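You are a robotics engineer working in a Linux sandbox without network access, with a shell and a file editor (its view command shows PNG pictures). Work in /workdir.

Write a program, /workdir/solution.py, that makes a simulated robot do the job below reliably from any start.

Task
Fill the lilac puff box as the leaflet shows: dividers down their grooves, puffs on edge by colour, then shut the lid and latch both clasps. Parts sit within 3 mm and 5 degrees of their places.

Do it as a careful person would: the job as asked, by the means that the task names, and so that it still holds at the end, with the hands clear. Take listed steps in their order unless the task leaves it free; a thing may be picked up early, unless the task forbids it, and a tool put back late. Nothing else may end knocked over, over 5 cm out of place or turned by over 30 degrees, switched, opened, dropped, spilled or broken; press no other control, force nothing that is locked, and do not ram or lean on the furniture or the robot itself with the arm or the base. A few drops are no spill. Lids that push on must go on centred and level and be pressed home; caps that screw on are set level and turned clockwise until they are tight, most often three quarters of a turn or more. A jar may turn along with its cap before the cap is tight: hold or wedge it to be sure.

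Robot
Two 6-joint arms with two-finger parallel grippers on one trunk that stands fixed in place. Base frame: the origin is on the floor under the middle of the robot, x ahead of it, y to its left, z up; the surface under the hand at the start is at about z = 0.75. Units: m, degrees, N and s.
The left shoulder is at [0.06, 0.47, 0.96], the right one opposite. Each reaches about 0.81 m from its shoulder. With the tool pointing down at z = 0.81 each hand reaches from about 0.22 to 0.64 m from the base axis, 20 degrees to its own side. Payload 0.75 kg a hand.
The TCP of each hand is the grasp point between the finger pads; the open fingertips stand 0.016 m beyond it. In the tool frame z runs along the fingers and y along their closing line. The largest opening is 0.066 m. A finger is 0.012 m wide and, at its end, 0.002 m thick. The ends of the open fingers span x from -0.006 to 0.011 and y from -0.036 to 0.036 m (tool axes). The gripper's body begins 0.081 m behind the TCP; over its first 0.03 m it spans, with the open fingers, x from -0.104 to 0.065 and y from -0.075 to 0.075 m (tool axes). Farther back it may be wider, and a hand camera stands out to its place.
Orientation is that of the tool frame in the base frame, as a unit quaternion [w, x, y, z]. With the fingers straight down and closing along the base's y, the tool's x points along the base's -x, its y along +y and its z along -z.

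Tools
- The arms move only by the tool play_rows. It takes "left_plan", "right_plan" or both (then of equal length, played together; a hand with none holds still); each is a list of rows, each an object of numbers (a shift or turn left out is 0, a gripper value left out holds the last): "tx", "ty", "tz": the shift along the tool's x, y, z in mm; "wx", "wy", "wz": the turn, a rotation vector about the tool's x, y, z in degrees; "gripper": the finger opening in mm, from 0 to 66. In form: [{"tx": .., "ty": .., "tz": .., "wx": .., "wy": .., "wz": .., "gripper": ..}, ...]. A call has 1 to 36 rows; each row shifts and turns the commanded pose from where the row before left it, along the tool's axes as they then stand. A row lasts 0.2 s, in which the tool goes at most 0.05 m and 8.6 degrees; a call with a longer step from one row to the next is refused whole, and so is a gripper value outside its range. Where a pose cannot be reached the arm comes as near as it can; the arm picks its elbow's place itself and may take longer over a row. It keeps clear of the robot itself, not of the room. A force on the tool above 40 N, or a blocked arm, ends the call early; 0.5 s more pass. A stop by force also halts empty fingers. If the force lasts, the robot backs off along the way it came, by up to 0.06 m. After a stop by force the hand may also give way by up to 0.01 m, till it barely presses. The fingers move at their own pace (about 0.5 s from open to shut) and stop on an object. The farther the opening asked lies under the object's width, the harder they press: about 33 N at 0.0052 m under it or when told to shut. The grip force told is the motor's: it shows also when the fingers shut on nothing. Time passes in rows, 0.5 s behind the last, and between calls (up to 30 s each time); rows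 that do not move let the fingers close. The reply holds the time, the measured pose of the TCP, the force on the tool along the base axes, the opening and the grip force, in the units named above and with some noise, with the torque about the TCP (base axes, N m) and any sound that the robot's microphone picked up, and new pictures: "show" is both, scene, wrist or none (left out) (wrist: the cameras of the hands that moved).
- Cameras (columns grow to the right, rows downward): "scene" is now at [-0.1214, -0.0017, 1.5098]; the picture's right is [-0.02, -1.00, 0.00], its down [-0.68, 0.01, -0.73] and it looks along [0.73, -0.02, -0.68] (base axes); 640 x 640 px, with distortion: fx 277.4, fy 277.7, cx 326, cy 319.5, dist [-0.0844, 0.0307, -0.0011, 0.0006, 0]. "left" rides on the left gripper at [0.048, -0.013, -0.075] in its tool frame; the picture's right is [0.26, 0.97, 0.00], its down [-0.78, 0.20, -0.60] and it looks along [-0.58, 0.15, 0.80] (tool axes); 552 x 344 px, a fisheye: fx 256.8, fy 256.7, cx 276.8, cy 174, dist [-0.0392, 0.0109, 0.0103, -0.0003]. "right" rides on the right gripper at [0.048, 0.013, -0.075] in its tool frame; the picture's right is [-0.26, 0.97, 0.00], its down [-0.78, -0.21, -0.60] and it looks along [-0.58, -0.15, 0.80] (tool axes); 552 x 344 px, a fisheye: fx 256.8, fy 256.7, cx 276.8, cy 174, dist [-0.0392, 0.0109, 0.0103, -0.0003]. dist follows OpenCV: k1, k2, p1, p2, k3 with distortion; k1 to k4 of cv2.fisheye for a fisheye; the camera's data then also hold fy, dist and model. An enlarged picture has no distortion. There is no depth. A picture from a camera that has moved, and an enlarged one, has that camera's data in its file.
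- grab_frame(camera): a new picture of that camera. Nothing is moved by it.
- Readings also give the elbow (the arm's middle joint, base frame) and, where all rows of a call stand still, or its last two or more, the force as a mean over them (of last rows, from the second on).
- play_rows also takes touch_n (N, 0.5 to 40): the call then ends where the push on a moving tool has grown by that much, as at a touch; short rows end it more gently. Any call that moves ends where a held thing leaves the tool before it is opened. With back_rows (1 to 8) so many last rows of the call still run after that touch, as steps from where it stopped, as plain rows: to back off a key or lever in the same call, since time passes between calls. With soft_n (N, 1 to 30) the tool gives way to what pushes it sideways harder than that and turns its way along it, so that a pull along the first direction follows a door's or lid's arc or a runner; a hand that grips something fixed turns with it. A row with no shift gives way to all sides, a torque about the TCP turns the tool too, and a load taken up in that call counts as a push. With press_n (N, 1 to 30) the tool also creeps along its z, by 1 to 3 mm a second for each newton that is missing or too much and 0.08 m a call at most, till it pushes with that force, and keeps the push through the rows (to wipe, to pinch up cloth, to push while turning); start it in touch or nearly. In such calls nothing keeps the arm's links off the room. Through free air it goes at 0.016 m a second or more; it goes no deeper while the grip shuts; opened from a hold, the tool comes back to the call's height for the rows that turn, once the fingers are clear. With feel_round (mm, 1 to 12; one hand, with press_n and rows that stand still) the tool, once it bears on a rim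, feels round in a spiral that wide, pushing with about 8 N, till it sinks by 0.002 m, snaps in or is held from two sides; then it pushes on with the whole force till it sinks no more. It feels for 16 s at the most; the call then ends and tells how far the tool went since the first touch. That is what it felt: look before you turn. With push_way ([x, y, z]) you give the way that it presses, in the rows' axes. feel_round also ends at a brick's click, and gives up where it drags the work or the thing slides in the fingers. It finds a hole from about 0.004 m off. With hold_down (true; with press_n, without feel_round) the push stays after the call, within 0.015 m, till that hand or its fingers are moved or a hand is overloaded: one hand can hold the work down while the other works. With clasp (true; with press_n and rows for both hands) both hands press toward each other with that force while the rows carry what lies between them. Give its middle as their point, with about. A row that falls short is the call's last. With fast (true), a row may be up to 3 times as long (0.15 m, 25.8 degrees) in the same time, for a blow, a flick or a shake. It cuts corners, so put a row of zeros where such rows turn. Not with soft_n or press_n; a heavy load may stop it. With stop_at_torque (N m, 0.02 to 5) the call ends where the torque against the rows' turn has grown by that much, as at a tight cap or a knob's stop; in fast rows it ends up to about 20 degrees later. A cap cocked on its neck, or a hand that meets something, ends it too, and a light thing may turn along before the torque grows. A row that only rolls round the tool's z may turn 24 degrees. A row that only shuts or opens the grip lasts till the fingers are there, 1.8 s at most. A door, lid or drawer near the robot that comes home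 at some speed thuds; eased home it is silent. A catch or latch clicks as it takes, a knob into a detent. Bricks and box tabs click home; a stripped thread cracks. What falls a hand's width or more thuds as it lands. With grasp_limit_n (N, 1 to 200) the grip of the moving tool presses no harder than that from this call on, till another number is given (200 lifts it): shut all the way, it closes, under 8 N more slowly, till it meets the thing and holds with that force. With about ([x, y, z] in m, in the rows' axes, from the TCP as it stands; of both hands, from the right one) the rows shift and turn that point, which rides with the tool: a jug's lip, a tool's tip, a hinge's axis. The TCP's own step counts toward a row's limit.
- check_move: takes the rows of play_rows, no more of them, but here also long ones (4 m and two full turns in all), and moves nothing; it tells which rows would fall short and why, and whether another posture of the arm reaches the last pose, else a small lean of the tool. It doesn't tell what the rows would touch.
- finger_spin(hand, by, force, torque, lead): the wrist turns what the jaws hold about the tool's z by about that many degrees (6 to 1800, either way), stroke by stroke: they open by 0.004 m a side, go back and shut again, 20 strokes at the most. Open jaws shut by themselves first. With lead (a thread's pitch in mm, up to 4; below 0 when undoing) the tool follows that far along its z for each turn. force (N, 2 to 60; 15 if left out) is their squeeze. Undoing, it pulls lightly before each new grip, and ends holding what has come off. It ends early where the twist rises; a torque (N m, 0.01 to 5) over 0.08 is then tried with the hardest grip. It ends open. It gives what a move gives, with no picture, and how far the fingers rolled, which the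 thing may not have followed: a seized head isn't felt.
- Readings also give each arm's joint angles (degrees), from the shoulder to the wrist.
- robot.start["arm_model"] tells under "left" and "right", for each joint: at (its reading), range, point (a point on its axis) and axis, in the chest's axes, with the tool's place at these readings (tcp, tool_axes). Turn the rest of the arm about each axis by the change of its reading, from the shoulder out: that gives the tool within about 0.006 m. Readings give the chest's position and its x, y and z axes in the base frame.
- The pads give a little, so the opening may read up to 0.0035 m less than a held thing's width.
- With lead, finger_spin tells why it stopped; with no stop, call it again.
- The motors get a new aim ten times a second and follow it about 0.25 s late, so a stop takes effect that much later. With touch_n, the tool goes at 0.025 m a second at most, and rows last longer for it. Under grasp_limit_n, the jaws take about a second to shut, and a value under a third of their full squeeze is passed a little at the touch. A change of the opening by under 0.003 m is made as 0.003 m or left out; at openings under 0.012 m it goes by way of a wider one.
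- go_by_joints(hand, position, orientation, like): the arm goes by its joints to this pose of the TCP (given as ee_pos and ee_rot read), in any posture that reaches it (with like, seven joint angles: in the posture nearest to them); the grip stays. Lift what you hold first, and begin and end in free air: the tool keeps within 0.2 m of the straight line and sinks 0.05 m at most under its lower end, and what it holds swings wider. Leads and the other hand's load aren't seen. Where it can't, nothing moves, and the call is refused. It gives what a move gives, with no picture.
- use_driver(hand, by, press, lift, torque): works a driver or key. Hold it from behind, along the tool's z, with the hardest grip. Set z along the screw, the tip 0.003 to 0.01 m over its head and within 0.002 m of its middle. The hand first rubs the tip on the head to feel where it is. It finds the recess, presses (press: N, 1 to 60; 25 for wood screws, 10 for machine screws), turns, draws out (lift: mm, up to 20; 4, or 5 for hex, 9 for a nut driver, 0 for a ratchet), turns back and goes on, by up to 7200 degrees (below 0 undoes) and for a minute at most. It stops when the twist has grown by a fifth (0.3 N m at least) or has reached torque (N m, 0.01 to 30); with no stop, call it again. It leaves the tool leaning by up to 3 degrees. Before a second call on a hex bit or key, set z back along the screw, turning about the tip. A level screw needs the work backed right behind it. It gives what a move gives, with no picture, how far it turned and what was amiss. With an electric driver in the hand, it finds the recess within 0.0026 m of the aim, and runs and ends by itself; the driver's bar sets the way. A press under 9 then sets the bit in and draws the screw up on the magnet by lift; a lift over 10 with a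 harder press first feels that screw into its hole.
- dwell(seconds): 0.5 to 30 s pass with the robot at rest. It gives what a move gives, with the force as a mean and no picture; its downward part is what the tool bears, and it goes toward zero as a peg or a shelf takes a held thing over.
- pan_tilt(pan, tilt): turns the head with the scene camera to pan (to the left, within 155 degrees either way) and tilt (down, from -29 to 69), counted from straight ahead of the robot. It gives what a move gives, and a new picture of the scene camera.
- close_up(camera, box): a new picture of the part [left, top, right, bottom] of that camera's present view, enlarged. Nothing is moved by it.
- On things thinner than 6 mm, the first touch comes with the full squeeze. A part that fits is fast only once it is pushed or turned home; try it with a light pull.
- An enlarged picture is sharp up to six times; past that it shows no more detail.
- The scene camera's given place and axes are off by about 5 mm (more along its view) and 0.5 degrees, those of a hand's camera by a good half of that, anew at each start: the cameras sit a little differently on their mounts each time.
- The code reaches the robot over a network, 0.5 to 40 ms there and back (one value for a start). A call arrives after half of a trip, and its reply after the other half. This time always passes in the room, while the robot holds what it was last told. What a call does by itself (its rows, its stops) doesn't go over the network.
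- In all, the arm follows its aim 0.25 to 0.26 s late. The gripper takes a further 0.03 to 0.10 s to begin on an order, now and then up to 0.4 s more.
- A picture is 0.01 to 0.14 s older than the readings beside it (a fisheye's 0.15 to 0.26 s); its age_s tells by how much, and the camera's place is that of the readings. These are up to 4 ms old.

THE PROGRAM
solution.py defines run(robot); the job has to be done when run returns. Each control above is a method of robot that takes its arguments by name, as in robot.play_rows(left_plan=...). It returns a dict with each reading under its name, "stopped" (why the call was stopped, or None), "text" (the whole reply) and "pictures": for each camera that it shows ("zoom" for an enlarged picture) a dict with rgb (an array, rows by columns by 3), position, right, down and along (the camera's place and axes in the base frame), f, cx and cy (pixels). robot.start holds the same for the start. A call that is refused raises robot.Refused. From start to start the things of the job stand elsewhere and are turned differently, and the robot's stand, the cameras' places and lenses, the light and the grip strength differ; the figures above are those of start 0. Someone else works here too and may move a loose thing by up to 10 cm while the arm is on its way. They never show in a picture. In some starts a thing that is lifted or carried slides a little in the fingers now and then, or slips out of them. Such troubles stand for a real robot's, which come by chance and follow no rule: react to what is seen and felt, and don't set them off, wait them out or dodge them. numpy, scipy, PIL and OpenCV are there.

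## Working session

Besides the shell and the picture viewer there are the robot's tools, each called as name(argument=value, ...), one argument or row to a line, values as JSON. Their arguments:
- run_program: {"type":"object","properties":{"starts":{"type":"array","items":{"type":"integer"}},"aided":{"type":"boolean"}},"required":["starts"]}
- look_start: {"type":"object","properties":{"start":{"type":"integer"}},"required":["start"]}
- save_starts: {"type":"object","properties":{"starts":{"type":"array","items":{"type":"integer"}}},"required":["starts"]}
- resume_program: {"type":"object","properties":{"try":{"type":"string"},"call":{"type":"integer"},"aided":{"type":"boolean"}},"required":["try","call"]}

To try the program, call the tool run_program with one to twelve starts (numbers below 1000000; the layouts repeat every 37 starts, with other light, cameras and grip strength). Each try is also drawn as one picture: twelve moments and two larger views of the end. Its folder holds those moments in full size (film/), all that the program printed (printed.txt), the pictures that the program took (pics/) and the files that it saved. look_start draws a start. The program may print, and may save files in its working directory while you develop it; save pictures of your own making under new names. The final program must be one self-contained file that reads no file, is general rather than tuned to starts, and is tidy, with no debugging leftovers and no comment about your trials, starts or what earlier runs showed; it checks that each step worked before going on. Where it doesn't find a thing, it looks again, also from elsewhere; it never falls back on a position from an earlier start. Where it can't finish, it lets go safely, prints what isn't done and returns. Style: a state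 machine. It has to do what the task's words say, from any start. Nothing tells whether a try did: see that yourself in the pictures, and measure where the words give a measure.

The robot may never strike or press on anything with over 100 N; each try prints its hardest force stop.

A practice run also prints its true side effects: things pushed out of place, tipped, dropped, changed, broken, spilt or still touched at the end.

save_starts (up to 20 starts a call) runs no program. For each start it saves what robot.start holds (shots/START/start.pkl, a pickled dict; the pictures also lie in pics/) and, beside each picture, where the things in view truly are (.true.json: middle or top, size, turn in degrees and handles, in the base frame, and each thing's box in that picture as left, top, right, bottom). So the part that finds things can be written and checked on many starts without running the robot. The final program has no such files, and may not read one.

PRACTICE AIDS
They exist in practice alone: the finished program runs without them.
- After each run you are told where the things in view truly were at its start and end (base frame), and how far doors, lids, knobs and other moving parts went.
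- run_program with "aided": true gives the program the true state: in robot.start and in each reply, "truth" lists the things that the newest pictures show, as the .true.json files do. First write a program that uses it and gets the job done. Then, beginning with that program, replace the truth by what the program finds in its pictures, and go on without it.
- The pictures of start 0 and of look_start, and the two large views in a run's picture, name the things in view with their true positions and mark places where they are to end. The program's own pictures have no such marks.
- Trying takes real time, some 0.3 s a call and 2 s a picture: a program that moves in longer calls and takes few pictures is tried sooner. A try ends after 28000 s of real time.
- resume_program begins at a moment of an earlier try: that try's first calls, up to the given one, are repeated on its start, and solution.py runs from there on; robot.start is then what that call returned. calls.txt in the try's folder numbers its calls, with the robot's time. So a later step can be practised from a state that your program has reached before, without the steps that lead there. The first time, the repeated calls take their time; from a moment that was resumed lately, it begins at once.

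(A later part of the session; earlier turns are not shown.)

run_program(
  starts=[23,33,34,36,215,202,242,282,295,298,227,25],
  aided=true,
)

```text
start 23: the program ran to its end; ended at 2356 s after 1614 calls; force stops 0; side effects: none; picture: runs/049_start23/film.png
truly, at the start (base frame, m): lilac puff box middle [0.431, 0.037, 0.779], turned -105.0 degrees; divider middle [0.437, 0.448, 0.785], turned -96.0 degrees; divider middle [0.433, 0.41, 0.785], turned -96.0 degrees; divider middle [0.429, 0.372, 0.785], turned -96.0 degrees; divider middle [0.426, 0.334, 0.785], turned -96.0 degrees; divider middle [0.422, 0.297, 0.785], turned -96.0 degrees; brown cushion puff middle [0.409, -0.173, 0.785], turned 3.0 degrees; brown cushion puff middle [0.498, -0.324, 0.785], turned 3.0 degrees; purple cushion puff middle [0.335, -0.281, 0.785], turned 3.0 degrees; purple cushion puff middle [0.492, -0.22, 0.785], turned 3.0 degrees; pink cushion puff middle [0.418, -0.329, 0.785], turned 3.0 degrees; pink cushion puff middle [0.329, -0.177, 0.785], turned 3.0 degrees; yellow cushion puff middle [0.412, -0.225, 0.785], turned 3.0 degrees; yellow cushion puff middle [0.495, -0.272, 0.785], turned 3.0 degrees; green cushion puff middle [0.332, -0.229, 0.785], turned 3.0 degrees; green cushion puff middle [0.415, -0.277, 0.785], turned 3.0 degrees
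truly, at the end (base frame, m): lilac puff box middle [0.44, 0.027, 0.779], turned -107.0 degrees; divider middle [0.469, 0.11, 0.781], turned -107.0 degrees; divider middle [0.455, 0.068, 0.781], turned -107.0 degrees; divider middle [0.442, 0.026, 0.781], turned -107.0 degrees; divider middle [0.429, -0.015, 0.781], turned -107.0 degrees; divider middle [0.416, -0.057, 0.781], turned -107.0 degrees; brown cushion puff middle [0.473, 0.122, 0.781], turned -17.0 degrees; brown cushion puff middle [0.478, 0.14, 0.781], turned -17.0 degrees; purple cushion puff middle [0.459, 0.081, 0.781], turned -18.0 degrees; purple cushion puff middle [0.465, 0.098, 0.781], turned -18.0 degrees; pink cushion puff middle [0.446, 0.039, 0.781], turned 162.0 degrees; pink cushion puff middle [0.452, 0.056, 0.781], turned -18.0 degrees; yellow cushion puff middle [0.438, 0.014, 0.781], turned -19.0 degrees; yellow cushion puff middle [0.431, -0.004, 0.781], turned -19.0 degrees; green cushion puff middle [0.423, -0.028, 0.781], turned -18.0 degrees; green cushion puff middle [0.418, -0.044, 0.781], turned 162.0 degrees
Trouble: the green puff has left the fingers
Trouble: the pink puff leaves the fingers no room
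Trouble: the pink puff has left the fingers
Trouble: the pink puff leaves the fingers no room
Trouble: the yellow puff leaves the fingers no room
Done: the box is filled, shut and latched.
Done score: n 15 worst P7 2.1 P8 1.8 P9 1.8 yaw 1

start 33: the program ran to its end; ended at 1157 s after 811 calls; force stops 0; side effects: none; picture: runs/049_start33/film.png
truly, at the start (base frame, m): lilac puff box middle [0.48, 0.144, 0.779], turned -82.0 degrees; divider middle [0.418, 0.496, 0.785], turned -79.0 degrees; divider middle [0.426, 0.459, 0.785], turned -79.0 degrees; divider middle [0.433, 0.422, 0.785], turned -79.0 degrees; divider middle [0.441, 0.384, 0.785], turned -79.0 degrees; divider middle [0.448, 0.347, 0.785], turned -79.0 degrees; brown cushion puff middle [0.477, -0.077, 0.785], turned 2.0 degrees; brown cushion puff middle [0.562, -0.231, 0.785], turned 2.0 degrees; purple cushion puff middle [0.401, -0.184, 0.785], turned 2.0 degrees; purple cushion puff middle [0.559, -0.127, 0.785], turned 2.0 degrees; pink cushion puff middle [0.482, -0.233, 0.785], turned 2.0 degrees; pink cushion puff middle [0.397, -0.08, 0.785], turned 2.0 degrees; yellow cushion puff middle [0.479, -0.129, 0.785], turned 2.0 degrees; yellow cushion puff middle [0.561, -0.179, 0.785], turned 2.0 degrees; green cushion puff middle [0.399, -0.132, 0.785], turned 2.0 degrees; green cushion puff middle [0.481, -0.181, 0.785], turned 2.0 degrees
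truly, at the end (base frame, m): lilac puff box middle [0.501, 0.131, 0.779], turned -87.0 degrees; divider middle [0.498, 0.218, 0.781], turned -87.0 degrees; divider middle [0.501, 0.174, 0.781], turned -87.0 degrees; divider middle [0.503, 0.131, 0.781], turned -87.0 degrees; divider middle [0.506, 0.087, 0.781], turned -87.0 degrees; divider middle [0.508, 0.043, 0.781], turned -87.0 degrees; brown cushion puff middle [0.497, 0.232, 0.781], turned 3.0 degrees; brown cushion puff middle [0.495, 0.25, 0.781], turned 3.0 degrees; purple cushion puff middle [0.502, 0.187, 0.781], turned 3.0 degrees; purple cushion puff middle [0.5, 0.205, 0.781], turned 3.0 degrees; pink cushion puff middle [0.502, 0.162, 0.781], turned 3.0 degrees; pink cushion puff middle [0.504, 0.145, 0.781], turned 3.0 degrees; yellow cushion puff middle [0.505, 0.099, 0.781], turned 2.0 degrees; yellow cushion puff middle [0.502, 0.117, 0.781], turned 3.0 degrees; green cushion puff middle [0.507, 0.055, 0.781], turned 2.0 degrees; green cushion puff middle [0.505, 0.074, 0.781], turned 2.0 degrees
Done: the box is filled, shut and latched.
Done score: n 15 worst P3 2.3 P6 2.0 P5 1.9 yaw 1

start 34: the program ran to its end; ended at 1341 s after 982 calls; force stops 0; side effects: none; picture: runs/049_start34/film.png
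truly, at the start (base frame, m): lilac puff box middle [0.419, 0.151, 0.779], turned -93.0 degrees; divider middle [0.485, 0.513, 0.785], turned -97.0 degrees; divider middle [0.481, 0.475, 0.785], turned -97.0 degrees; divider middle [0.477, 0.438, 0.785], turned -97.0 degrees; divider middle [0.472, 0.4, 0.785], turned -97.0 degrees; divider middle [0.468, 0.362, 0.785], turned -97.0 degrees; brown cushion puff middle [0.416, -0.082, 0.785], turned 17.0 degrees; brown cushion puff middle [0.538, -0.208, 0.785], turned 17.0 degrees; purple cushion puff middle [0.369, -0.204, 0.785], turned 17.0 degrees; purple cushion puff middle [0.507, -0.108, 0.785], turned 17.0 degrees; pink cushion puff middle [0.461, -0.231, 0.785], turned 17.0 degrees; pink cushion puff middle [0.339, -0.105, 0.785], turned 17.0 degrees; yellow cushion puff middle [0.431, -0.131, 0.785], turned 17.0 degrees; yellow cushion puff middle [0.523, -0.158, 0.785], turned 17.0 degrees; green cushion puff middle [0.354, -0.155, 0.785], turned 17.0 degrees; green cushion puff middle [0.446, -0.181, 0.785], turned 17.0 degrees
truly, at the end (base frame, m): lilac puff box middle [0.428, 0.147, 0.779], turned -96.0 degrees; divider middle [0.441, 0.233, 0.781], turned -96.0 degrees; divider middle [0.436, 0.19, 0.781], turned -96.0 degrees; divider middle [0.431, 0.147, 0.781], turned -97.0 degrees; divider middle [0.425, 0.103, 0.781], turned -96.0 degrees; divider middle [0.421, 0.059, 0.781], turned -96.0 degrees; brown cushion puff middle [0.441, 0.246, 0.781], turned -7.0 degrees; brown cushion puff middle [0.444, 0.264, 0.781], turned -7.0 degrees; purple cushion puff middle [0.438, 0.203, 0.781], turned -7.0 degrees; purple cushion puff middle [0.44, 0.221, 0.781], turned -7.0 degrees; pink cushion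 puff middle [0.435, 0.177, 0.781], turned -7.0 degrees; pink cushion puff middle [0.433, 0.16, 0.781], turned -7.0 degrees; yellow cushion puff middle [0.427, 0.116, 0.781], turned -7.0 degrees; yellow cushion puff middle [0.429, 0.133, 0.781], turned -7.0 degrees; green cushion puff middle [0.421, 0.072, 0.781], turned -7.0 degrees; green cushion puff middle [0.424, 0.089, 0.781], turned -7.0 degrees
Done: the box is filled, shut and latched.
Done score: n 15 worst P1 1.6 P5 1.2 P4 1.1 yaw 1

start 36: the program ran to its end; ended at 1111 s after 795 calls; force stops 0; side effects: none; picture: runs/049_start36/film.png
truly, at the start (base frame, m): lilac puff box middle [0.394, 0.107, 0.779], turned -87.0 degrees; divider middle [0.296, 0.532, 0.785], turned -57.0 degrees; divider middle [0.317, 0.5, 0.785], turned -57.0 degrees; divider middle [0.337, 0.468, 0.785], turned -57.0 degrees; divider middle [0.358, 0.436, 0.785], turned -57.0 degrees; divider middle [0.379, 0.404, 0.785], turned -57.0 degrees; brown cushion puff middle [0.349, -0.083, 0.785], turned -1.0 degrees; brown cushion puff middle [0.428, -0.239, 0.785], turned -1.0 degrees; purple cushion puff middle [0.268, -0.186, 0.785], turned -1.0 degrees; purple cushion puff middle [0.429, -0.135, 0.785], turned -1.0 degrees; pink cushion puff middle [0.348, -0.239, 0.785], turned -1.0 degrees; pink cushion puff middle [0.269, -0.082, 0.785], turned -1.0 degrees; yellow cushion puff middle [0.349, -0.135, 0.785], turned -1.0 degrees; yellow cushion puff middle [0.428, -0.187, 0.785], turned -1.0 degrees; green cushion puff middle [0.269, -0.134, 0.785], turned -1.0 degrees; green cushion puff middle [0.348, -0.187, 0.785], turned -1.0 degrees
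truly, at the end (base frame, m): lilac puff box middle [0.408, 0.098, 0.779], turned -88.0 degrees; divider middle [0.407, 0.185, 0.781], turned -88.0 degrees; divider middle [0.408, 0.142, 0.781], turned -88.0 degrees; divider middle [0.41, 0.098, 0.781], turned -88.0 degrees; divider middle [0.411, 0.055, 0.781], turned -88.0 degrees; divider middle [0.413, 0.011, 0.781], turned -88.0 degrees; brown cushion puff middle [0.406, 0.199, 0.781], turned 2.0 degrees; brown cushion puff middle [0.405, 0.216, 0.781], turned 2.0 degrees; purple cushion puff middle [0.407, 0.156, 0.781], turned 2.0 degrees; purple cushion puff middle [0.407, 0.173, 0.781], turned 2.0 degrees; pink cushion puff middle [0.408, 0.131, 0.781], turned 2.0 degrees; pink cushion puff middle [0.408, 0.112, 0.781], turned 2.0 degrees; yellow cushion puff middle [0.41, 0.067, 0.781], turned 2.0 degrees; yellow cushion puff middle [0.409, 0.085, 0.781], turned 2.0 degrees; green cushion puff middle [0.411, 0.041, 0.781], turned 2.0 degrees; green cushion puff middle [0.411, 0.024, 0.781], turned 3.0 degrees
Done: the box is filled, shut and latched.
Done score: n 15 worst P4 2.3 P9 1.7 P5 1.7 yaw 1

start 215: the program ran to its end; ended at 1083 s after 786 calls; force stops 0; side effects: none; picture: runs/049_start215/film.png
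truly, at the start (base frame, m): lilac puff box middle [0.416, 0.003, 0.779], turned -80.0 degrees; divider middle [0.455, 0.363, 0.785], turned -96.0 degrees; divider middle [0.451, 0.325, 0.785], turned -96.0 degrees; divider middle [0.447, 0.287, 0.785], turned -96.0 degrees; divider middle [0.443, 0.25, 0.785], turned -96.0 degrees; divider middle [0.439, 0.212, 0.785], turned -96.0 degrees; brown cushion puff middle [0.362, -0.225, 0.785], turned -11.0 degrees; brown cushion puff middle [0.41, -0.394, 0.785], turned -11.0 degrees; purple cushion puff middle [0.263, -0.312, 0.785], turned -11.0 degrees; purple cushion puff middle [0.43, -0.292, 0.785], turned -11.0 degrees; pink cushion puff middle [0.331, -0.378, 0.785], turned -11.0 degrees; pink cushion puff middle [0.283, -0.21, 0.785], turned -11.0 degrees; yellow cushion puff middle [0.352, -0.276, 0.785], turned -11.0 degrees; yellow cushion puff middle [0.42, -0.343, 0.785], turned -11.0 degrees; green cushion puff middle [0.273, -0.261, 0.785], turned -11.0 degrees; green cushion puff middle [0.341, -0.327, 0.785], turned -11.0 degrees
truly, at the end (base frame, m): lilac puff box middle [0.428, -0.014, 0.779], turned -86.0 degrees; divider middle [0.423, 0.073, 0.781], turned -85.0 degrees; divider middle [0.427, 0.029, 0.781], turned -86.0 degrees; divider middle [0.43, -0.014, 0.781], turned -86.0 degrees; divider middle [0.433, -0.057, 0.781], turned -86.0 degrees; divider middle [0.437, -0.102, 0.781], turned -86.0 degrees; brown cushion puff middle [0.42, 0.086, 0.781], turned 4.0 degrees; brown cushion puff middle [0.419, 0.104, 0.781], turned 4.0 degrees; purple cushion puff middle [0.423, 0.043, 0.781], turned 4.0 degrees; purple cushion puff middle [0.422, 0.061, 0.781], turned 4.0 degrees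; pink cushion puff middle [0.428, -0.001, 0.781], turned 4.0 degrees; pink cushion puff middle [0.427, 0.017, 0.781], turned 4.0 degrees; yellow cushion puff middle [0.43, -0.027, 0.781], turned 5.0 degrees; yellow cushion puff middle [0.432, -0.046, 0.781], turned 4.0 degrees; green cushion puff middle [0.433, -0.071, 0.781], turned 4.0 degrees; green cushion puff middle [0.436, -0.088, 0.781], turned 5.0 degrees
Done: the box is filled, shut and latched.
Done score: n 15 worst P3 2.6 P1 2.4 P2 2.3 yaw 1

start 202: the program ran to its end; ended at 1275 s after 901 calls; force stops 0; side effects: none; picture: runs/049_start202/film.png
truly, at the start (base frame, m): lilac puff box middle [0.432, 0.078, 0.779], turned -89.0 degrees; divider middle [0.503, 0.449, 0.785], turned -82.0 degrees; divider middle [0.508, 0.411, 0.785], turned -82.0 degrees; divider middle [0.513, 0.374, 0.785], turned -82.0 degrees; divider middle [0.519, 0.336, 0.785], turned -82.0 degrees; divider middle [0.524, 0.298, 0.785], turned -82.0 degrees; brown cushion puff middle [0.509, -0.133, 0.785], turned 6.0 degrees; brown cushion puff middle [0.604, -0.28, 0.785], turned 6.0 degrees; purple cushion puff middle [0.44, -0.244, 0.785], turned 6.0 degrees; purple cushion puff middle [0.594, -0.177, 0.785], turned 6.0 degrees; pink cushion puff middle [0.524, -0.288, 0.785], turned 6.0 degrees; pink cushion puff middle [0.429, -0.141, 0.785], turned 6.0 degrees; yellow cushion puff middle [0.514, -0.185, 0.785], turned 6.0 degrees; yellow cushion puff middle [0.599, -0.228, 0.785], turned 6.0 degrees; green cushion puff middle [0.434, -0.193, 0.785], turned 6.0 degrees; green cushion puff middle [0.519, -0.236, 0.785], turned 6.0 degrees
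truly, at the end (base frame, m): lilac puff box middle [0.45, 0.07, 0.779], turned -92.0 degrees; divider middle [0.456, 0.158, 0.781], turned -92.0 degrees; divider middle [0.455, 0.114, 0.781], turned -92.0 degrees; divider middle [0.453, 0.07, 0.781], turned -92.0 degrees; divider middle [0.45, 0.026, 0.781], turned -92.0 degrees; divider middle [0.449, -0.017, 0.781], turned -92.0 degrees; brown cushion puff middle [0.456, 0.172, 0.781], turned -2.0 degrees; brown cushion puff middle [0.456, 0.189, 0.781], turned -3.0 degrees; purple cushion puff middle [0.454, 0.129, 0.781], turned -3.0 degrees; purple cushion puff middle [0.455, 0.145, 0.781], turned -2.0 degrees; pink cushion puff middle [0.455, 0.101, 0.781], turned -2.0 degrees; pink cushion puff middle [0.453, 0.083, 0.781], turned -2.0 degrees; yellow cushion puff middle [0.45, 0.039, 0.781], turned -3.0 degrees; yellow cushion puff middle [0.452, 0.056, 0.781], turned -3.0 degrees; green cushion puff middle [0.451, 0.013, 0.781], turned -3.0 degrees; green cushion puff middle [0.449, -0.005, 0.781], turned -2.0 degrees
Trouble: the brown puff has left the fingers
Trouble: the blue puff leaves the fingers no room
Done: the box is filled, shut and latched.
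Done score: n 15 worst P3 1.9 P0 1.4 P4 1.4 yaw 1

start 242: the program ran to its end; ended at 1099 s after 785 calls; force stops 0; side effects: none; picture: runs/049_start242/film.png
truly, at the start (base frame, m): lilac puff box middle [0.405, 0.067, 0.779], turned -90.0 degrees; divider middle [0.464, 0.465, 0.785], turned -89.0 degrees; divider middle [0.464, 0.427, 0.785], turned -89.0 degrees; divider middle [0.464, 0.389, 0.785], turned -89.0 degrees; divider middle [0.465, 0.351, 0.785], turned -89.0 degrees; divider middle [0.465, 0.313, 0.785], turned -89.0 degrees; brown cushion puff middle [0.41, -0.149, 0.785], turned 10.0 degrees; brown cushion puff middle [0.516, -0.289, 0.785], turned 10.0 degrees; purple cushion puff middle [0.349, -0.265, 0.785], turned 10.0 degrees; purple cushion puff middle [0.498, -0.186, 0.785], turned 10.0 degrees; pink cushion puff middle [0.437, -0.302, 0.785], turned 10.0 degrees; pink cushion puff middle [0.332, -0.162, 0.785], turned 10.0 degrees; yellow cushion puff middle [0.419, -0.2, 0.785], turned 10.0 degrees; yellow cushion puff middle [0.507, -0.237, 0.785], turned 10.0 degrees; green cushion puff middle [0.34, -0.213, 0.785], turned 10.0 degrees; green cushion puff middle [0.428, -0.251, 0.785], turned 10.0 degrees
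truly, at the end (base frame, m): lilac puff box middle [0.41, 0.063, 0.779], turned -95.0 degrees; divider middle [0.42, 0.149, 0.781], turned -95.0 degrees; divider middle [0.416, 0.106, 0.781], turned -95.0 degrees; divider middle [0.412, 0.062, 0.781], turned -95.0 degrees; divider middle [0.409, 0.018, 0.781], turned -95.0 degrees; divider middle [0.405, -0.025, 0.781], turned -95.0 degrees; brown cushion puff middle [0.42, 0.163, 0.781], turned -6.0 degrees; brown cushion puff middle [0.422, 0.181, 0.781], turned -5.0 degrees; purple cushion puff middle [0.418, 0.118, 0.781], turned -5.0 degrees; purple cushion puff middle [0.419, 0.137, 0.781], turned -5.0 degrees; pink cushion puff middle [0.416, 0.093, 0.781], turned -5.0 degrees; pink cushion puff middle [0.414, 0.075, 0.781], turned -5.0 degrees; yellow cushion puff middle [0.409, 0.032, 0.781], turned -5.0 degrees; yellow cushion puff middle [0.411, 0.048, 0.781], turned -5.0 degrees; green cushion puff middle [0.407, 0.005, 0.781], turned -5.0 degrees; green cushion puff middle [0.405, -0.013, 0.781], turned -6.0 degrees
Done: the box is filled, shut and latched.
Done score: n 15 worst P3 1.7 P6 1.3 P9 1.2 yaw 1

start 282: the program ran to its end; ended at 1342 s after 952 calls; force stops 0; side effects: none; picture: runs/049_start282/film.png
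truly, at the start (base frame, m): lilac puff box middle [0.431, 0.037, 0.779], turned -105.0 degrees; divider middle [0.437, 0.448, 0.785], turned -96.0 degrees; divider middle [0.433, 0.41, 0.785], turned -96.0 degrees; divider middle [0.429, 0.372, 0.785], turned -96.0 degrees; divider middle [0.426, 0.334, 0.785], turned -96.0 degrees; divider middle [0.422, 0.297, 0.785], turned -96.0 degrees; brown cushion puff middle [0.409, -0.173, 0.785], turned 3.0 degrees; brown cushion puff middle [0.498, -0.324, 0.785], turned 3.0 degrees; purple cushion puff middle [0.335, -0.281, 0.785], turned 3.0 degrees; purple cushion puff middle [0.492, -0.22, 0.785], turned 3.0 degrees; pink cushion puff middle [0.418, -0.329, 0.785], turned 3.0 degrees; pink cushion puff middle [0.329, -0.177, 0.785], turned 3.0 degrees; yellow cushion puff middle [0.412, -0.225, 0.785], turned 3.0 degrees; yellow cushion puff middle [0.495, -0.272, 0.785], turned 3.0 degrees; green cushion puff middle [0.332, -0.229, 0.785], turned 3.0 degrees; green cushion puff middle [0.415, -0.277, 0.785], turned 3.0 degrees
truly, at the end (base frame, m): lilac puff box middle [0.425, 0.033, 0.779], turned -111.0 degrees; divider middle [0.458, 0.114, 0.781], turned -111.0 degrees; divider middle [0.442, 0.073, 0.781], turned -111.0 degrees; divider middle [0.427, 0.032, 0.781], turned -111.0 degrees; divider middle [0.412, -0.009, 0.781], turned -111.0 degrees; divider middle [0.396, -0.05, 0.781], turned -111.0 degrees; brown cushion puff middle [0.462, 0.127, 0.781], turned -21.0 degrees; brown cushion puff middle [0.468, 0.143, 0.781], turned -21.0 degrees; purple cushion puff middle [0.447, 0.086, 0.781], turned -21.0 degrees; purple cushion puff middle [0.454, 0.102, 0.781], turned -21.0 degrees; pink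 cushion puff middle [0.439, 0.062, 0.781], turned -21.0 degrees; pink cushion puff middle [0.431, 0.044, 0.781], turned -21.0 degrees; yellow cushion puff middle [0.416, 0.002, 0.781], turned -21.0 degrees; yellow cushion puff middle [0.422, 0.02, 0.781], turned -22.0 degrees; green cushion puff middle [0.406, -0.022, 0.781], turned -21.0 degrees; green cushion puff middle [0.4, -0.038, 0.781], turned -21.0 degrees
Trouble: the yellow puff has left the fingers
Trouble: the blue puff leaves the fingers no room
Done: the box is filled, shut and latched.
Done score: n 15 worst P4 1.6 P7 1.3 P8 1.0 yaw 1

start 295: the program ran to its end; ended at 1107 s after 764 calls; force stops 0; side effects: none; picture: runs/049_start295/film.png
truly, at the start (base frame, m): lilac puff box middle [0.394, 0.107, 0.779], turned -87.0 degrees; divider middle [0.296, 0.532, 0.785], turned -57.0 degrees; divider middle [0.317, 0.5, 0.785], turned -57.0 degrees; divider middle [0.338, 0.468, 0.785], turned -57.0 degrees; divider middle [0.358, 0.436, 0.785], turned -57.0 degrees; divider middle [0.379, 0.404, 0.785], turned -57.0 degrees; brown cushion puff middle [0.349, -0.083, 0.785], turned -1.0 degrees; brown cushion puff middle [0.428, -0.239, 0.785], turned -1.0 degrees; purple cushion puff middle [0.268, -0.186, 0.785], turned -1.0 degrees; purple cushion puff middle [0.429, -0.135, 0.785], turned -1.0 degrees; pink cushion puff middle [0.348, -0.239, 0.785], turned -1.0 degrees; pink cushion puff middle [0.269, -0.082, 0.785], turned -1.0 degrees; yellow cushion puff middle [0.349, -0.135, 0.785], turned -1.0 degrees; yellow cushion puff middle [0.428, -0.187, 0.785], turned -1.0 degrees; green cushion puff middle [0.269, -0.134, 0.785], turned -1.0 degrees; green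 cushion puff middle [0.348, -0.187, 0.785], turned -1.0 degrees
truly, at the end (base frame, m): lilac puff box middle [0.404, 0.099, 0.779], turned -91.0 degrees; divider middle [0.408, 0.187, 0.781], turned -91.0 degrees; divider middle [0.407, 0.143, 0.781], turned -91.0 degrees; divider middle [0.406, 0.099, 0.781], turned -91.0 degrees; divider middle [0.406, 0.055, 0.781], turned -91.0 degrees; divider middle [0.405, 0.011, 0.781], turned -91.0 degrees; brown cushion puff middle [0.408, 0.2, 0.781], turned -1.0 degrees; brown cushion puff middle [0.408, 0.217, 0.781], turned -1.0 degrees; purple cushion puff middle [0.407, 0.157, 0.781], turned -1.0 degrees; purple cushion puff middle [0.408, 0.175, 0.781], turned -1.0 degrees; pink cushion puff middle [0.408, 0.13, 0.781], turned 0.0 degrees; pink cushion puff middle [0.407, 0.112, 0.781], turned -1.0 degrees; yellow cushion puff middle [0.407, 0.068, 0.781], turned -1.0 degrees; yellow cushion puff middle [0.406, 0.086, 0.781], turned -1.0 degrees; green cushion puff middle [0.405, 0.043, 0.781], turned -1.0 degrees; green cushion puff middle [0.407, 0.026, 0.781], turned 0.0 degrees
Done: the box is filled, shut and latched.
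Done score: n 15 worst P9 2.7 P2 1.4 P4 1.3 yaw 1

start 298: the program ran to its end; ended at 1610 s after 1117 calls; force stops 0; side effects: none; picture: runs/049_start298/film.png
truly, at the start (base frame, m): lilac puff box middle [0.406, 0.065, 0.779], turned -95.0 degrees; divider middle [0.465, 0.418, 0.785], turned -80.0 degrees; divider middle [0.471, 0.381, 0.785], turned -80.0 degrees; divider middle [0.478, 0.343, 0.785], turned -80.0 degrees; divider middle [0.484, 0.306, 0.785], turned -80.0 degrees; divider middle [0.491, 0.268, 0.785], turned -80.0 degrees; brown cushion puff middle [0.353, -0.143, 0.785], turned -8.0 degrees; brown cushion puff middle [0.411, -0.309, 0.785], turned -8.0 degrees; purple cushion puff middle [0.259, -0.235, 0.785], turned -8.0 degrees; purple cushion puff middle [0.425, -0.206, 0.785], turned -8.0 degrees; pink cushion puff middle [0.331, -0.298, 0.785], turned -8.0 degrees; pink cushion puff middle [0.274, -0.132, 0.785], turned -8.0 degrees; yellow cushion puff middle [0.346, -0.195, 0.785], turned -8.0 degrees; yellow cushion puff middle [0.418, -0.257, 0.785], turned -8.0 degrees; green cushion puff middle [0.267, -0.183, 0.785], turned -8.0 degrees; green cushion puff middle [0.339, -0.246, 0.785], turned -8.0 degrees
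truly, at the end (base frame, m): lilac puff box middle [0.418, 0.062, 0.779], turned -99.0 degrees; divider middle [0.433, 0.148, 0.781], turned -99.0 degrees; divider middle [0.427, 0.105, 0.781], turned -99.0 degrees; divider middle [0.42, 0.062, 0.781], turned -99.0 degrees; divider middle [0.413, 0.019, 0.781], turned -99.0 degrees; divider middle [0.407, -0.025, 0.781], turned -99.0 degrees; brown cushion puff middle [0.434, 0.162, 0.781], turned -9.0 degrees; brown cushion puff middle [0.437, 0.179, 0.781], turned -8.0 degrees; purple cushion puff middle [0.428, 0.118, 0.781], turned -9.0 degrees; purple cushion puff middle [0.432, 0.137, 0.781], turned -9.0 degrees; pink cushion puff middle [0.421, 0.074, 0.781], turned -8.0 degrees; pink cushion puff middle [0.424, 0.092, 0.781], turned -9.0 degrees; yellow cushion puff middle [0.415, 0.03, 0.781], turned -9.0 degrees; yellow cushion puff middle [0.416, 0.05, 0.781], turned -9.0 degrees; green cushion puff middle [0.41, 0.006, 0.781], turned -9.0 degrees; green cushion puff middle [0.409, -0.012, 0.781], turned -9.0 degrees
Trouble: the pink puff leaves the fingers no room
Trouble: the fingers shut on no puff in the hand-over
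Trouble: the yellow puff leaves the fingers no room
Done: the box is filled, shut and latched.
Done score: n 15 worst P6 2.4 P8 1.6 P2 1.5 yaw 1

start 227: the program ran to its end; ended at 1201 s after 842 calls; force stops 0; side effects: none; picture: runs/049_start227/film.png
truly, at the start (base frame, m): lilac puff box middle [0.463, 0.121, 0.779], turned -76.0 degrees; divider middle [0.437, 0.494, 0.785], turned -71.0 degrees; divider middle [0.45, 0.458, 0.785], turned -71.0 degrees; divider middle [0.462, 0.423, 0.785], turned -71.0 degrees; divider middle [0.475, 0.387, 0.785], turned -71.0 degrees; divider middle [0.488, 0.351, 0.785], turned -71.0 degrees; brown cushion puff middle [0.385, -0.106, 0.785], turned 13.0 degrees; brown cushion puff middle [0.498, -0.24, 0.785], turned 13.0 degrees; purple cushion puff middle [0.331, -0.225, 0.785], turned 13.0 degrees; purple cushion puff middle [0.475, -0.138, 0.785], turned 13.0 degrees; pink cushion puff middle [0.42, -0.258, 0.785], turned 13.0 degrees; pink cushion puff middle [0.307, -0.124, 0.785], turned 13.0 degrees; yellow cushion puff middle [0.397, -0.157, 0.785], turned 13.0 degrees; yellow cushion puff middle [0.486, -0.189, 0.785], turned 13.0 degrees; green cushion puff middle [0.319, -0.175, 0.785], turned 13.0 degrees; green cushion puff middle [0.409, -0.207, 0.785], turned 13.0 degrees
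truly, at the end (base frame, m): lilac puff box middle [0.475, 0.112, 0.779], turned -80.0 degrees; divider middle [0.462, 0.199, 0.781], turned -80.0 degrees; divider middle [0.47, 0.155, 0.781], turned -80.0 degrees; divider middle [0.477, 0.112, 0.781], turned -80.0 degrees; divider middle [0.485, 0.069, 0.781], turned -80.0 degrees; divider middle [0.493, 0.026, 0.781], turned -80.0 degrees; brown cushion puff middle [0.459, 0.212, 0.781], turned 10.0 degrees; brown cushion puff middle [0.456, 0.229, 0.781], turned 10.0 degrees; purple cushion puff middle [0.466, 0.169, 0.781], turned 10.0 degrees; purple cushion puff middle [0.465, 0.186, 0.781], turned 10.0 degrees; pink cushion puff middle [0.472, 0.143, 0.781], turned -170.0 degrees; pink cushion puff middle [0.476, 0.125, 0.781], turned 10.0 degrees; yellow cushion puff middle [0.483, 0.082, 0.781], turned 10.0 degrees; yellow cushion puff middle [0.48, 0.099, 0.781], turned 10.0 degrees; green cushion puff middle [0.492, 0.038, 0.781], turned 10.0 degrees; green cushion puff middle [0.489, 0.056, 0.781], turned 10.0 degrees
Trouble: the pink puff has left the fingers
Done: the box is filled, shut and latched.
Done score: n 15 worst P9 1.8 P8 1.8 P3 1.2 yaw 0

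start 25: the program ran to its end; ended at 1205 s after 857 calls; force stops 0; side effects: none; picture: runs/049_start25/film.png
truly, at the start (base frame, m): lilac puff box middle [0.518, 0.149, 0.779], turned -84.0 degrees; divider middle [0.556, 0.535, 0.785], turned -115.0 degrees; divider middle [0.54, 0.501, 0.785], turned -115.0 degrees; divider middle [0.524, 0.467, 0.785], turned -115.0 degrees; divider middle [0.508, 0.432, 0.785], turned -115.0 degrees; divider middle [0.492, 0.398, 0.785], turned -115.0 degrees; brown cushion puff middle [0.476, -0.066, 0.785], turned -5.0 degrees; brown cushion puff middle [0.541, -0.229, 0.785], turned -5.0 degrees; purple cushion puff middle [0.386, -0.162, 0.785], turned -5.0 degrees; purple cushion puff middle [0.551, -0.125, 0.785], turned -5.0 degrees; pink cushion puff middle [0.461, -0.221, 0.785], turned -5.0 degrees; pink cushion puff middle [0.396, -0.058, 0.785], turned -5.0 degrees; yellow cushion puff middle [0.471, -0.117, 0.785], turned -5.0 degrees; yellow cushion puff middle [0.546, -0.177, 0.785], turned -5.0 degrees; green cushion puff middle [0.391, -0.11, 0.785], turned -5.0 degrees; green cushion puff middle [0.466, -0.169, 0.785], turned -5.0 degrees
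truly, at the end (base frame, m): lilac puff box middle [0.533, 0.13, 0.779], turned -88.0 degrees; divider middle [0.532, 0.217, 0.781], turned -88.0 degrees; divider middle [0.534, 0.174, 0.781], turned -88.0 degrees; divider middle [0.536, 0.13, 0.781], turned -88.0 degrees; divider middle [0.537, 0.087, 0.781], turned -88.0 degrees; divider middle [0.539, 0.043, 0.781], turned -88.0 degrees; brown cushion puff middle [0.531, 0.232, 0.781], turned 2.0 degrees; brown cushion puff middle [0.53, 0.25, 0.781], turned 1.0 degrees; purple cushion puff middle [0.533, 0.187, 0.781], turned 2.0 degrees; purple cushion puff middle [0.532, 0.206, 0.781], turned 3.0 degrees; pink cushion puff middle [0.534, 0.161, 0.781], turned 1.0 degrees; pink cushion puff middle [0.536, 0.144, 0.781], turned 2.0 degrees; yellow cushion puff middle [0.537, 0.098, 0.781], turned 1.0 degrees; yellow cushion puff middle [0.536, 0.117, 0.781], turned 2.0 degrees; green cushion puff middle [0.537, 0.055, 0.781], turned 1.0 degrees; green cushion puff middle [0.537, 0.072, 0.781], turned 1.0 degrees
Done: the box is filled, shut and latched.
Done score: n 15 worst P7 1.5 P5 1.4 P0 1.3 yaw 1
```

```bash
cd /workdir && cp -r src old/src_049 && cat rec.sh && ./rec.sh 049_start23 | cut -c1-220 | head -150; python t58.py 049 | tail -30
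```

```text
#!/bin/bash
# recovery digest of a run
grep -n "DROP\|lies\|Trouble\|stray \|grip \|before\|after\|reached\|width\|scan\|Giving\|STATE \(hand_over\|lay_aside\|lift_mis\)\|heard thud\|EXC" runs/$1/out.txt | awk -v a=${2:-0} -v b=${3:-99999} -F: '$1>=a && $1<=b' | cut -c1-${4:-150}
108:STATE hand_over call 159 t 246 goal 1
134:STATE hand_over call 207 t 314 goal 0
156:STATE lift_misplaced call 242 t 365 goal 0
171:STATE lift_misplaced call 259 t 386 goal 0
190:STATE hand_over call 285 t 420 goal 3
212:STATE hand_over call 325 t 481 goal 2
242:STATE hand_over call 375 t 551 goal 5
268:STATE hand_over call 424 t 620 goal 4
296:STATE hand_over call 473 t 691 goal 6
340:STATE lift_misplaced call 539 t 780 goal 7
356:STATE lift_misplaced call 565 t 818 goal 6
401:STATE lift_misplaced call 646 t 921 goal 8
420:Trouble: the green puff has left the fingers
422:STATE find_stray call 680 t 967 goal 9
425:    stray [  3.9 -52.5  65.4] [  50.9  -89.2 -112. ] [-0.02 -0.23  0.97]
428:    stray [  4.2 -52.   66.6] [ 83.5 -40.2 -50.1] [ 0.08 -0.08  0.99]
429:STATE pick_stray call 686 t 976 goal 9
430:    grip 4.1 62.9 [  4.4 -51.5  62.5] [ 7.4 -0.1 68. ] entry [-0.    0.   -0.01]
433:    stray [  3.8 -52.4  65.2] [ 84.6 -45.6 -45.4] [-0.03 -0.05  1.  ]
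434:    reached [-0.7 -0.6 -0.8] [-0.1 -0.2  0.1]
435:    width 0.0446
437:STATE hand_over call 699 t 1003 goal 9
460:STATE hand_over call 721 t 1042 goal 9
480:STATE lift_misplaced call 751 t 1088 goal 9
500:STATE lift_misplaced call 781 t 1127 goal 4
519:STATE lift_misplaced call 811 t 1163 goal 5
523:Trouble: the pink puff leaves the fingers no room
525:STATE find_stray call 823 t 1178 goal 5
528:    stray [ 0.7 33.5 31. ] [-0.   4.6 -0.5] [ 0.01  1.   -0.  ]
531:    stray [ 0.4 32.6 31. ] [ 35.3   1.4 175.7] [-0.01 -1.    0.02]
532:STATE pick_stray call 830 t 1190 goal 5
533:    grip 4.6 58.1 [ 0.9 33.6 28. ] [  6.2   5.5 -90.4] entry [  0.    -0.47 -15.65]
536:    stray [ 0.6 31.1 31. ] [ 35.2   5.4 175. ] [-0.01 -1.    0.06]
537:    reached [-0.5 -0.3  0.5] [-0.   0.4  0. ]
538:    width 0.0446
540:STATE hand_over call 840 t 1211 goal 4
567:STATE hand_over call 866 t 1256 goal 4
580:Trouble: the pink puff has left the fingers
582:STATE find_stray call 891 t 1298 goal 4
585:    stray [14.3 35.2 31. ] [   6.     0.7 -179.8] [ 0.   -1.   -0.01]
588:    stray [14.8 35.5 31. ] [ -13.3    0.  -179.3] [ 0. -1. -0.]
589:STATE pick_stray call 898 t 1307 goal 4
590:    grip 8.6 56.1 [11.3 35.7 28.9] [ 19.2   0.2 -87.7] entry [  0.     3.67 -15.26]
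593:    stray [14.3 34.3 31. ] [ 13.3   2.4 179.3] [-0.   -1.    0.03]
594:    reached [ 0.9 -0.5 -0.1] [ 0.2  0.1 -0.1]
595:    width 0.0446
597:STATE hand_over call 911 t 1333 goal 4
624:STATE hand_over call 937 t 1377 goal 4
646:STATE lift_misplaced call 968 t 1423 goal 4
668:STATE lift_misplaced call 1008 t 1472 goal 6
672:Trouble: the pink puff leaves the fingers no room
674:STATE find_stray call 1019 t 1487 goal 6
677:    stray [ 1.8  9.8 31. ] [   1.5    2.1 -180. ] [ 0.   -1.   -0.02]
680:    stray [ 2.4  9.8 31. ] [ -6.7  -0.7 179.8] [-0.   -1.   -0.01]
681:STATE pick_stray call 1026 t 1498 goal 6
682:    grip 5.2 56.0 [ 3.9  8.6 27.3] [-12.2 -18.8 -89.8] entry [  0.    -0.71 -14.1 ]
685:    stray [ 1.9  5.7 31. ] [   6.7   -6.3 -179.8] [-0.   -1.    0.07]
686:    reached [ 0.4  0.4 -0.1] [ 0.2 -0.  -0.1]
687:    width 0.0446
689:STATE hand_over call 1036 t 1520 goal 5
704:STATE lay_aside call 1057 t 1559 goal 5
707:STATE find_stray call 1063 t 1571 goal 5
710:    stray [-2.4 20.3 31. ] [ 0.5  0.  -0.1] [0.   1.   0.01]
713:    stray [-2.7 19.4 31. ] [  0.7   1.1 179.7] [-0.   -1.    0.01]
714:STATE pick_stray call 1071 t 1586 goal 5
715:    grip 0.2 24.0 [-2.4 21.3 48. ] [-0.7  0.9 -0.3] entry [0. 0. 0.]
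718:    stray [-2.4 19.4 31. ] [  -0.7   -1.4 -179.6] [ 0.01 -1.    0.02]
719:    reached [ 0.2 -0.3 -0.1] [ 0.  0. -0.]
720:    width 0.0102
759:STATE lift_misplaced call 1113 t 1642 goal 5
763:Trouble: the yellow puff leaves the fingers no room
765:STATE find_stray call 1124 t 1656 goal 5
768:    stray [ -0.2 -14.4  31. ] [ 0.1 20.4 -0.3] [0.01 1.   0.  ]
771:    stray [  0.  -14.1  31. ] [-0.1  0.6 -0.3] [ 0.  1. -0.]
772:STATE pick_stray call 1131 t 1669 goal 5
773:    grip 4.9 56.0 [  0.  -15.2  25.3] [  1.    1.  -90.3] entry [  0.    -0.   -15.99]
776:    stray [ -0.1 -14.3  31. ] [-0.6  0.6 -0.5] [ 0.01  1.   -0.01]
777:    reached [-1.1 -0.3 -0.2] [-0.1 -0.   0.1]
778:    width 0.0446
780:STATE hand_over call 1143 t 1695 goal 6
806:STATE hand_over call 1169 t 1745 goal 6
832:STATE lift_misplaced call 1216 t 1809 goal 6
850:STATE lift_misplaced call 1245 t 1848 goal 9
870:STATE lift_misplaced call 1269 t 1880 goal 6
890:STATE lift_misplaced call 1301 t 1923 goal 7
912:STATE lift_misplaced call 1343 t 1978 goal 6
927:STATE find_stray call 1361 t 2002 goal 7
930:    stray [ -20.4 -242.9   36.2] [ -16.    -2.8 -160.6] [ 0.32 -0.95  0.  ]
933:    stray [ -19.7 -244.    37.3] [176.9  29.3  -3.5] [ 0.32 -0.95  0.  ]
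934:STATE pick_stray call 1369 t 2015 goal 7
935:    grip 0.2 26.5 [ -18.  -245.9   54.3] [-0.8  3.3 18.8] entry [0. 0. 0.]
938:    stray [ -23.8 -246.1   36.6] [177.1  29.7  -3.6] [ 0.33 -0.95 -0.  ]
939:    grip 0.2 27.2 [ -22.  -248.4   53.6] [-0.5  3.4 19. ] entry [0. 0. 0.]
942:    stray [ -24.8 -247.2   37.6] [177.2  29.7  -3.7] [ 0.33 -0.95 -0.  ]
943:    reached [-0.9 -0.6 -0.7] [-0.2 -0.1  0.1]
944:    width 0.0102
945:STATE hand_over call 1383 t 2040 goal 4
967:STATE lift_misplaced call 1415 t 2085 goal 4
1027:  heard thud
120 puffs
   all 120 seen [ 0.11 -0.07] [0.75 0.64] true [-0.21 -0.04] [0.98 0.71] diff [-0.32  0.03] [0.78 0.46] pre-seen 0.53 0.70 slope [np.float64(0.8), np.float64(0.85)]
  left 102 seen [ 0.12 -0.06] [0.76 0.66] true [-0.12 -0.07] [0.97 0.7 ] diff [-0.24 -0.  ] [0.75 0.44] pre-seen 0.47 0.69 slope [np.float64(0.83), np.float64(0.83)]
 right 18 seen [ 0.04 -0.12] [0.71 0.53] true [-0.7   0.13] [0.88 0.73] diff [-0.74  0.25] [0.85 0.47] pre-seen 0.85 0.64 slope [np.float64(0.55), np.float64(1.05)]
  even 60 seen [0.14 0.09] [0.78 0.56] true [-0.22  0.1 ] [0.96 0.65] diff [-0.35  0.01] [0.74 0.49] pre-seen 0.50 0.68 slope [np.float64(0.8), np.float64(0.79)]
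   odd 60 seen [ 0.08 -0.23] [0.73 0.68] true [-0.2  -0.17] [0.99 0.74] diff [-0.28  0.06] [0.82 0.42] pre-seen 0.55 0.71 slope [np.float64(0.8), np.float64(0.89)]
  lidL 120 seen [ 0.11 -0.07] [0.75 0.64] true [-0.21 -0.04] [0.98 0.71] diff [-0.32  0.03] [0.78 0.46] pre-seen 0.53 0.70 slope [np.float64(0.8), np.float64(0.85)]/workdir/t58.py:23: RuntimeWarning: Mean of empty slice.
  r=R[m];d=r[:,4:6]-r[:,2:4];print('%6s'%name,len(r),'seen',r[:,2:4].mean(0),r[:,2:4].std(0),'true',r[:,4:6].mean(0),r[:,4:6].std(0),'diff',d.mean(0),d.std(0),'pre-seen %.2f %.2f'%(np.nanmean(r[:,6]-r[:,2]),np.nanstd(r[:,6]-r[:,2])),'slope',[round(np.polyfit(r[:,2+i],r[:,4+i],1)[0],2) for i in(0,1)])
numpy/_core/_methods.py:136: RuntimeWarning: invalid value encountered in divide
  ret = um.true_divide(
numpy/_core/_methods.py:222: RuntimeWarning: Degrees of freedom <= 0 for slice
  ret = _var(a, axis=axis, dtype=dtype, out=out, ddof=ddof,
numpy/_core/_methods.py:180: RuntimeWarning: invalid value encountered in divide
  arrmean = um.true_divide(arrmean, div, out=arrmean,
numpy/_core/_methods.py:211: RuntimeWarning: invalid value encountered in divide
  ret = um.true_divide(
/workdir/t58.py:23: RuntimeWarning: Mean of empty slice
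  r=R[m];d=r[:,4:6]-r[:,2:4];print('%6s'%name,len(r),'seen',r[:,2:4].mean(0),r[:,2:4].std(0),'true',r[:,4:6].mean(0),r[:,4:6].std(0),'diff',d.mean(0),d.std(0),'pre-seen %.2f %.2f'%(np.nanmean(r[:,6]-r[:,2]),np.nanstd(r[:,6]-r[:,2])),'slope',[round(np.polyfit(r[:,2+i],r[:,4+i],1)[0],2) for i in(0,1)])
numpy/lib/_nanfunctions_impl.py:2015: RuntimeWarning: Degrees of freedom <= 0 for slice.
  var = nanvar(a, axis=axis, dtype=dtype, out=out, ddof=ddof,
Traceback (most recent call last):
  File "/workdir/t58.py", line 23, in <module>
    r=R[m];d=r[:,4:6]-r[:,2:4];print('%6s'%name,len(r),'seen',r[:,2:4].mean(0),r[:,2:4].std(0),'true',r[:,4:6].mean(0),r[:,4:6].std(0),'diff',d.mean(0),d.std(0),'pre-seen %.2f %.2f'%(np.nanmean(r[:,6]-r[:,2]),np.nanstd(r[:,6]-r[:,2])),'slope',[round(np.polyfit(r[:,2+i],r[:,4+i],1)[0],2) for i in(0,1)])
                                                                                                                                                                                                                                                          ~~~~~~~~~~^^^^^^^^^^^^^^^^^^^^^
TypeError: expected non-empty vector for x
```

```bash
cd /workdir && for s in 23 33 34 36 215 202 242 282 295 298 227 25; do echo -n "$s: corr $(grep -c CORRECT runs/049_start$s/out.txt) divtries $(grep -c 'STATE seat_divider' runs/049_start$s/out.txt) latch $(grep -c 'STATE latch' runs/049_start$s/out.txt) fronts: "; grep front runs/049_start$s/out.txt | awk '{printf "%.1f ", $2*1000}'; echo; done; grep "^AT\|^SEEN\|^CORRECT" runs/049_start23/out.txt | cut -c1-80 | head -70
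```

```text
23: corr 17 divtries 6 latch 6 fronts: 73.7 62.3 75.7 66.0 65.9 62.1 
33: corr 5 divtries 5 latch 4 fronts: 73.9 62.4 76.0 62.4 
34: corr 9 divtries 5 latch 4 fronts: 73.2 62.3 75.8 62.2 
36: corr 5 divtries 5 latch 4 fronts: 74.3 62.3 75.0 62.4 
215: corr 3 divtries 9 latch 4 fronts: 72.9 62.4 75.8 62.2 
202: corr 6 divtries 5 latch 4 fronts: 73.5 62.3 74.8 62.1 
242: corr 3 divtries 7 latch 4 fronts: 73.4 62.4 75.1 62.2 
282: corr 8 divtries 7 latch 4 fronts: 73.4 62.3 74.8 61.8 
295: corr 1 divtries 5 latch 4 fronts: 72.8 62.4 75.9 62.3 
298: corr 12 divtries 6 latch 4 fronts: 74.3 62.2 74.6 62.2 
227: corr 5 divtries 5 latch 4 fronts: 74.4 62.2 73.8 62.1 
25: corr 7 divtries 5 latch 4 fronts: 73.5 62.2 76.5 62.3 
AT left 1 [-0.5  0.6  6.7] [-0.   0.1  0.1]
SEEN left 1 [0.4 0.  0. ] [-0.2  0.   0. ]
AT left 0 [-0.9  1.   6.2] [-0.1  0.3 -0. ]
SEEN left 0 [-2.3  1.   0. ] [-0.4  0.  -0.4]
SEEN left 1 [1.  0.2 0. ] [-0.   0.   0.6]
CORRECT 0 [-2.3  1.   0. ] [-0.4  0.  -0.4]
AT left 0 [-0.4  0.4  4.6] [ 0.1 -0.1  0. ]
SEEN left 0 [-1.9  0.4  0. ] [-0.5 -0.  -0. ]
SEEN left 1 [ 0.6 -0.4  0. ] [-0.4 -0.   0.3]
CORRECT 0 [-1.9  0.4  0. ] [-0.5 -0.  -0. ]
AT left 0 [ 0.6 -0.2  3. ] [ 0.  -0.3  0.1]
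SEEN left 0 [-0.9  0.   0. ] [-0.2  0.   0.1]
SEEN left 1 [ 0.3 -0.5  0. ] [-0.7 -0.  -0.1]
AT left 3 [-0.3  0.3  6.2] [-0.6 -0.2  0.1]
SEEN left 3 [-0.  -0.1  0. ] [ 0.1 -0.   0.2]
AT left 2 [-0.2  0.3  7.9] [ 0.1 -0.2  0.1]
SEEN left 2 [0.5 0.1 0. ] [-0.5  0.  -0.2]
SEEN left 3 [ 0.1 -0.5  0. ] [-1.  -0.  -0.4]
AT left 5 [-0.8  0.6  4.6] [ 0.7  0.3 -0.1]
SEEN left 5 [1.1 0.1 0. ] [-0.1 -0.  -0.3]
AT left 4 [-0.2 -0.1  5.9] [-0.3  0.1  0. ]
SEEN left 4 [ 0.4 -0.5  0. ] [ 0.1  0.  -0. ]
SEEN left 5 [ 0.8 -0.1  0. ] [-0.3  0.  -0.4]
AT left 6 [-0.8 -0.3  4.2] [-0.1 -0.1 -0.5]
SEEN left 6 [-0.  -0.9  0. ] [-0.  -0.  -0.6]
AT right 7 [ 0.1 -0.5  4.8] [ 0.  -0.1 -0.3]
SEEN right 6 [-1.1 -1.1  0. ] [-0.3  0.  -0.4]
SEEN right 7 [ 0.7 -0.   0. ] [-0.6 -0.  -0. ]
CORRECT 6 [-1.1 -1.1  0. ] [-0.3  0.  -0.4]
AT left 6 [-0.1  0.9  5.4] [ 0.4 -0.   0.3]
SEEN left 6 [-0.2  0.3  0. ] [0.  0.  0.2]
SEEN left 7 [ 1.6 -0.3  0. ] [-0.8  0.   0.1]
CORRECT 7 [ 1.6 -0.3  0. ] [-0.8  0.   0.1]
AT right 7 [ 0.3 -1.5  7.2] [-0.2  0.  -0.4]
SEEN right 6 [-0.7  1.2  0. ] [-0.6 -0.   0. ]
SEEN right 7 [ 1.2 -0.7  0. ] [-0.8  0.  -0.1]
AT right 8 [ 0.6  1.3 10.8] [ 0.3  0.4 -0.1]
SEEN right 8 [1.3 1.1 0. ] [-0. -0. -0.]
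CORRECT 8 [1.3 1.1 0. ] [-0. -0. -0.]
AT right 8 [-0.5 -0.5  6.7] [-0.1  0.3  0.2]
SEEN right 8 [-0.1 -0.8  0. ] [0.1 0.  0.4]
SEEN left 4 [-8.6 -1.1  0. ] [-1.   0.  -0.3]
SEEN left 5 [-7.6 -0.8  0. ] [-1.4  0.  -0.7]
SEEN left 6 [-0.4  1.   0. ] [-0.5 -0.  -0.2]
SEEN left 7 [ 1.5 -0.8  0. ] [-1.4 -0.  -0.4]
SEEN right 8 [-0.3 -1.   0. ] [-0.2 -0.   0.2]
AT right 9 [-1.   0.   4.9] [ 0.6  0.4 -0.3]
SEEN right 8 [-0.2 -0.7  0. ] [ 0.3 -0.   0.1]
SEEN right 9 [1.4 0.4 0. ] [ 0.3 -0.  -0.4]
CORRECT 4 [-8.6 -1.1  0. ] [-1.   0.  -0.3]
AT left 4 [ 0.4 -0.2  7.2] [-0.1  0.3  0.2]
SEEN left 4 [0.7 0.1 0. ] [-0.8 -0.  -0. ]
SEEN left 5 [ 2. -0.  0.] [-1.1  0.  -0.1]
CORRECT 5 [ 2. -0.  0.] [-1.1  0.  -0.1]
AT left 5 [ 0.6 -0.5  8.2] [ 0.4 -0.3  0.1]
SEEN left 4 [1. 3. 0.] [ 0.7  0.  -0.2]
SEEN left 5 [ 1.4 -0.5  0. ] [-0.4 -0.   0.2]
CORRECT 4 [1. 3. 0.] [ 0.7  0.  -0.2]
SEEN left 0 [-0.6  0.2  0. ] [ 0.3  0.  -0. ]
SEEN left 1 [ 0.3 -0.2  0. ] [ 0.3 -0.  -0.1]
SEEN left 2 [0.5 0.4 0. ] [ 0.9 -0.  -0.1]
SEEN left 3 [ 0.2 -0.1  0. ] [ 0.5 -0.  -0.1]
SEEN left 5 [ 0.9 -3.6  0. ] [0.9 0.  0.4]
SEEN left 6 [-0.6  1.9  0. ] [ 0.2 -0.   0.2]
SEEN left 7 [ 1.5 -0.   0. ] [-0.6  0.  -0. ]
SEEN left 0 [-0.6  0.2  0. ] [ 0.5 -0.   0.2]
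SEEN left 1 [ 0.2 -0.1  0. ] [ 1.  -0.   0.3]
SEEN left 2 [0.6 0.2 0. ] [ 1.2 -0.   0.1]
SEEN left 3 [ 0.2 -0.3  0. ] [ 0.8 -0.  -0.1]
SEEN left 5 [ 2.  -3.6  0. ] [1.2 0.  0.4]
```

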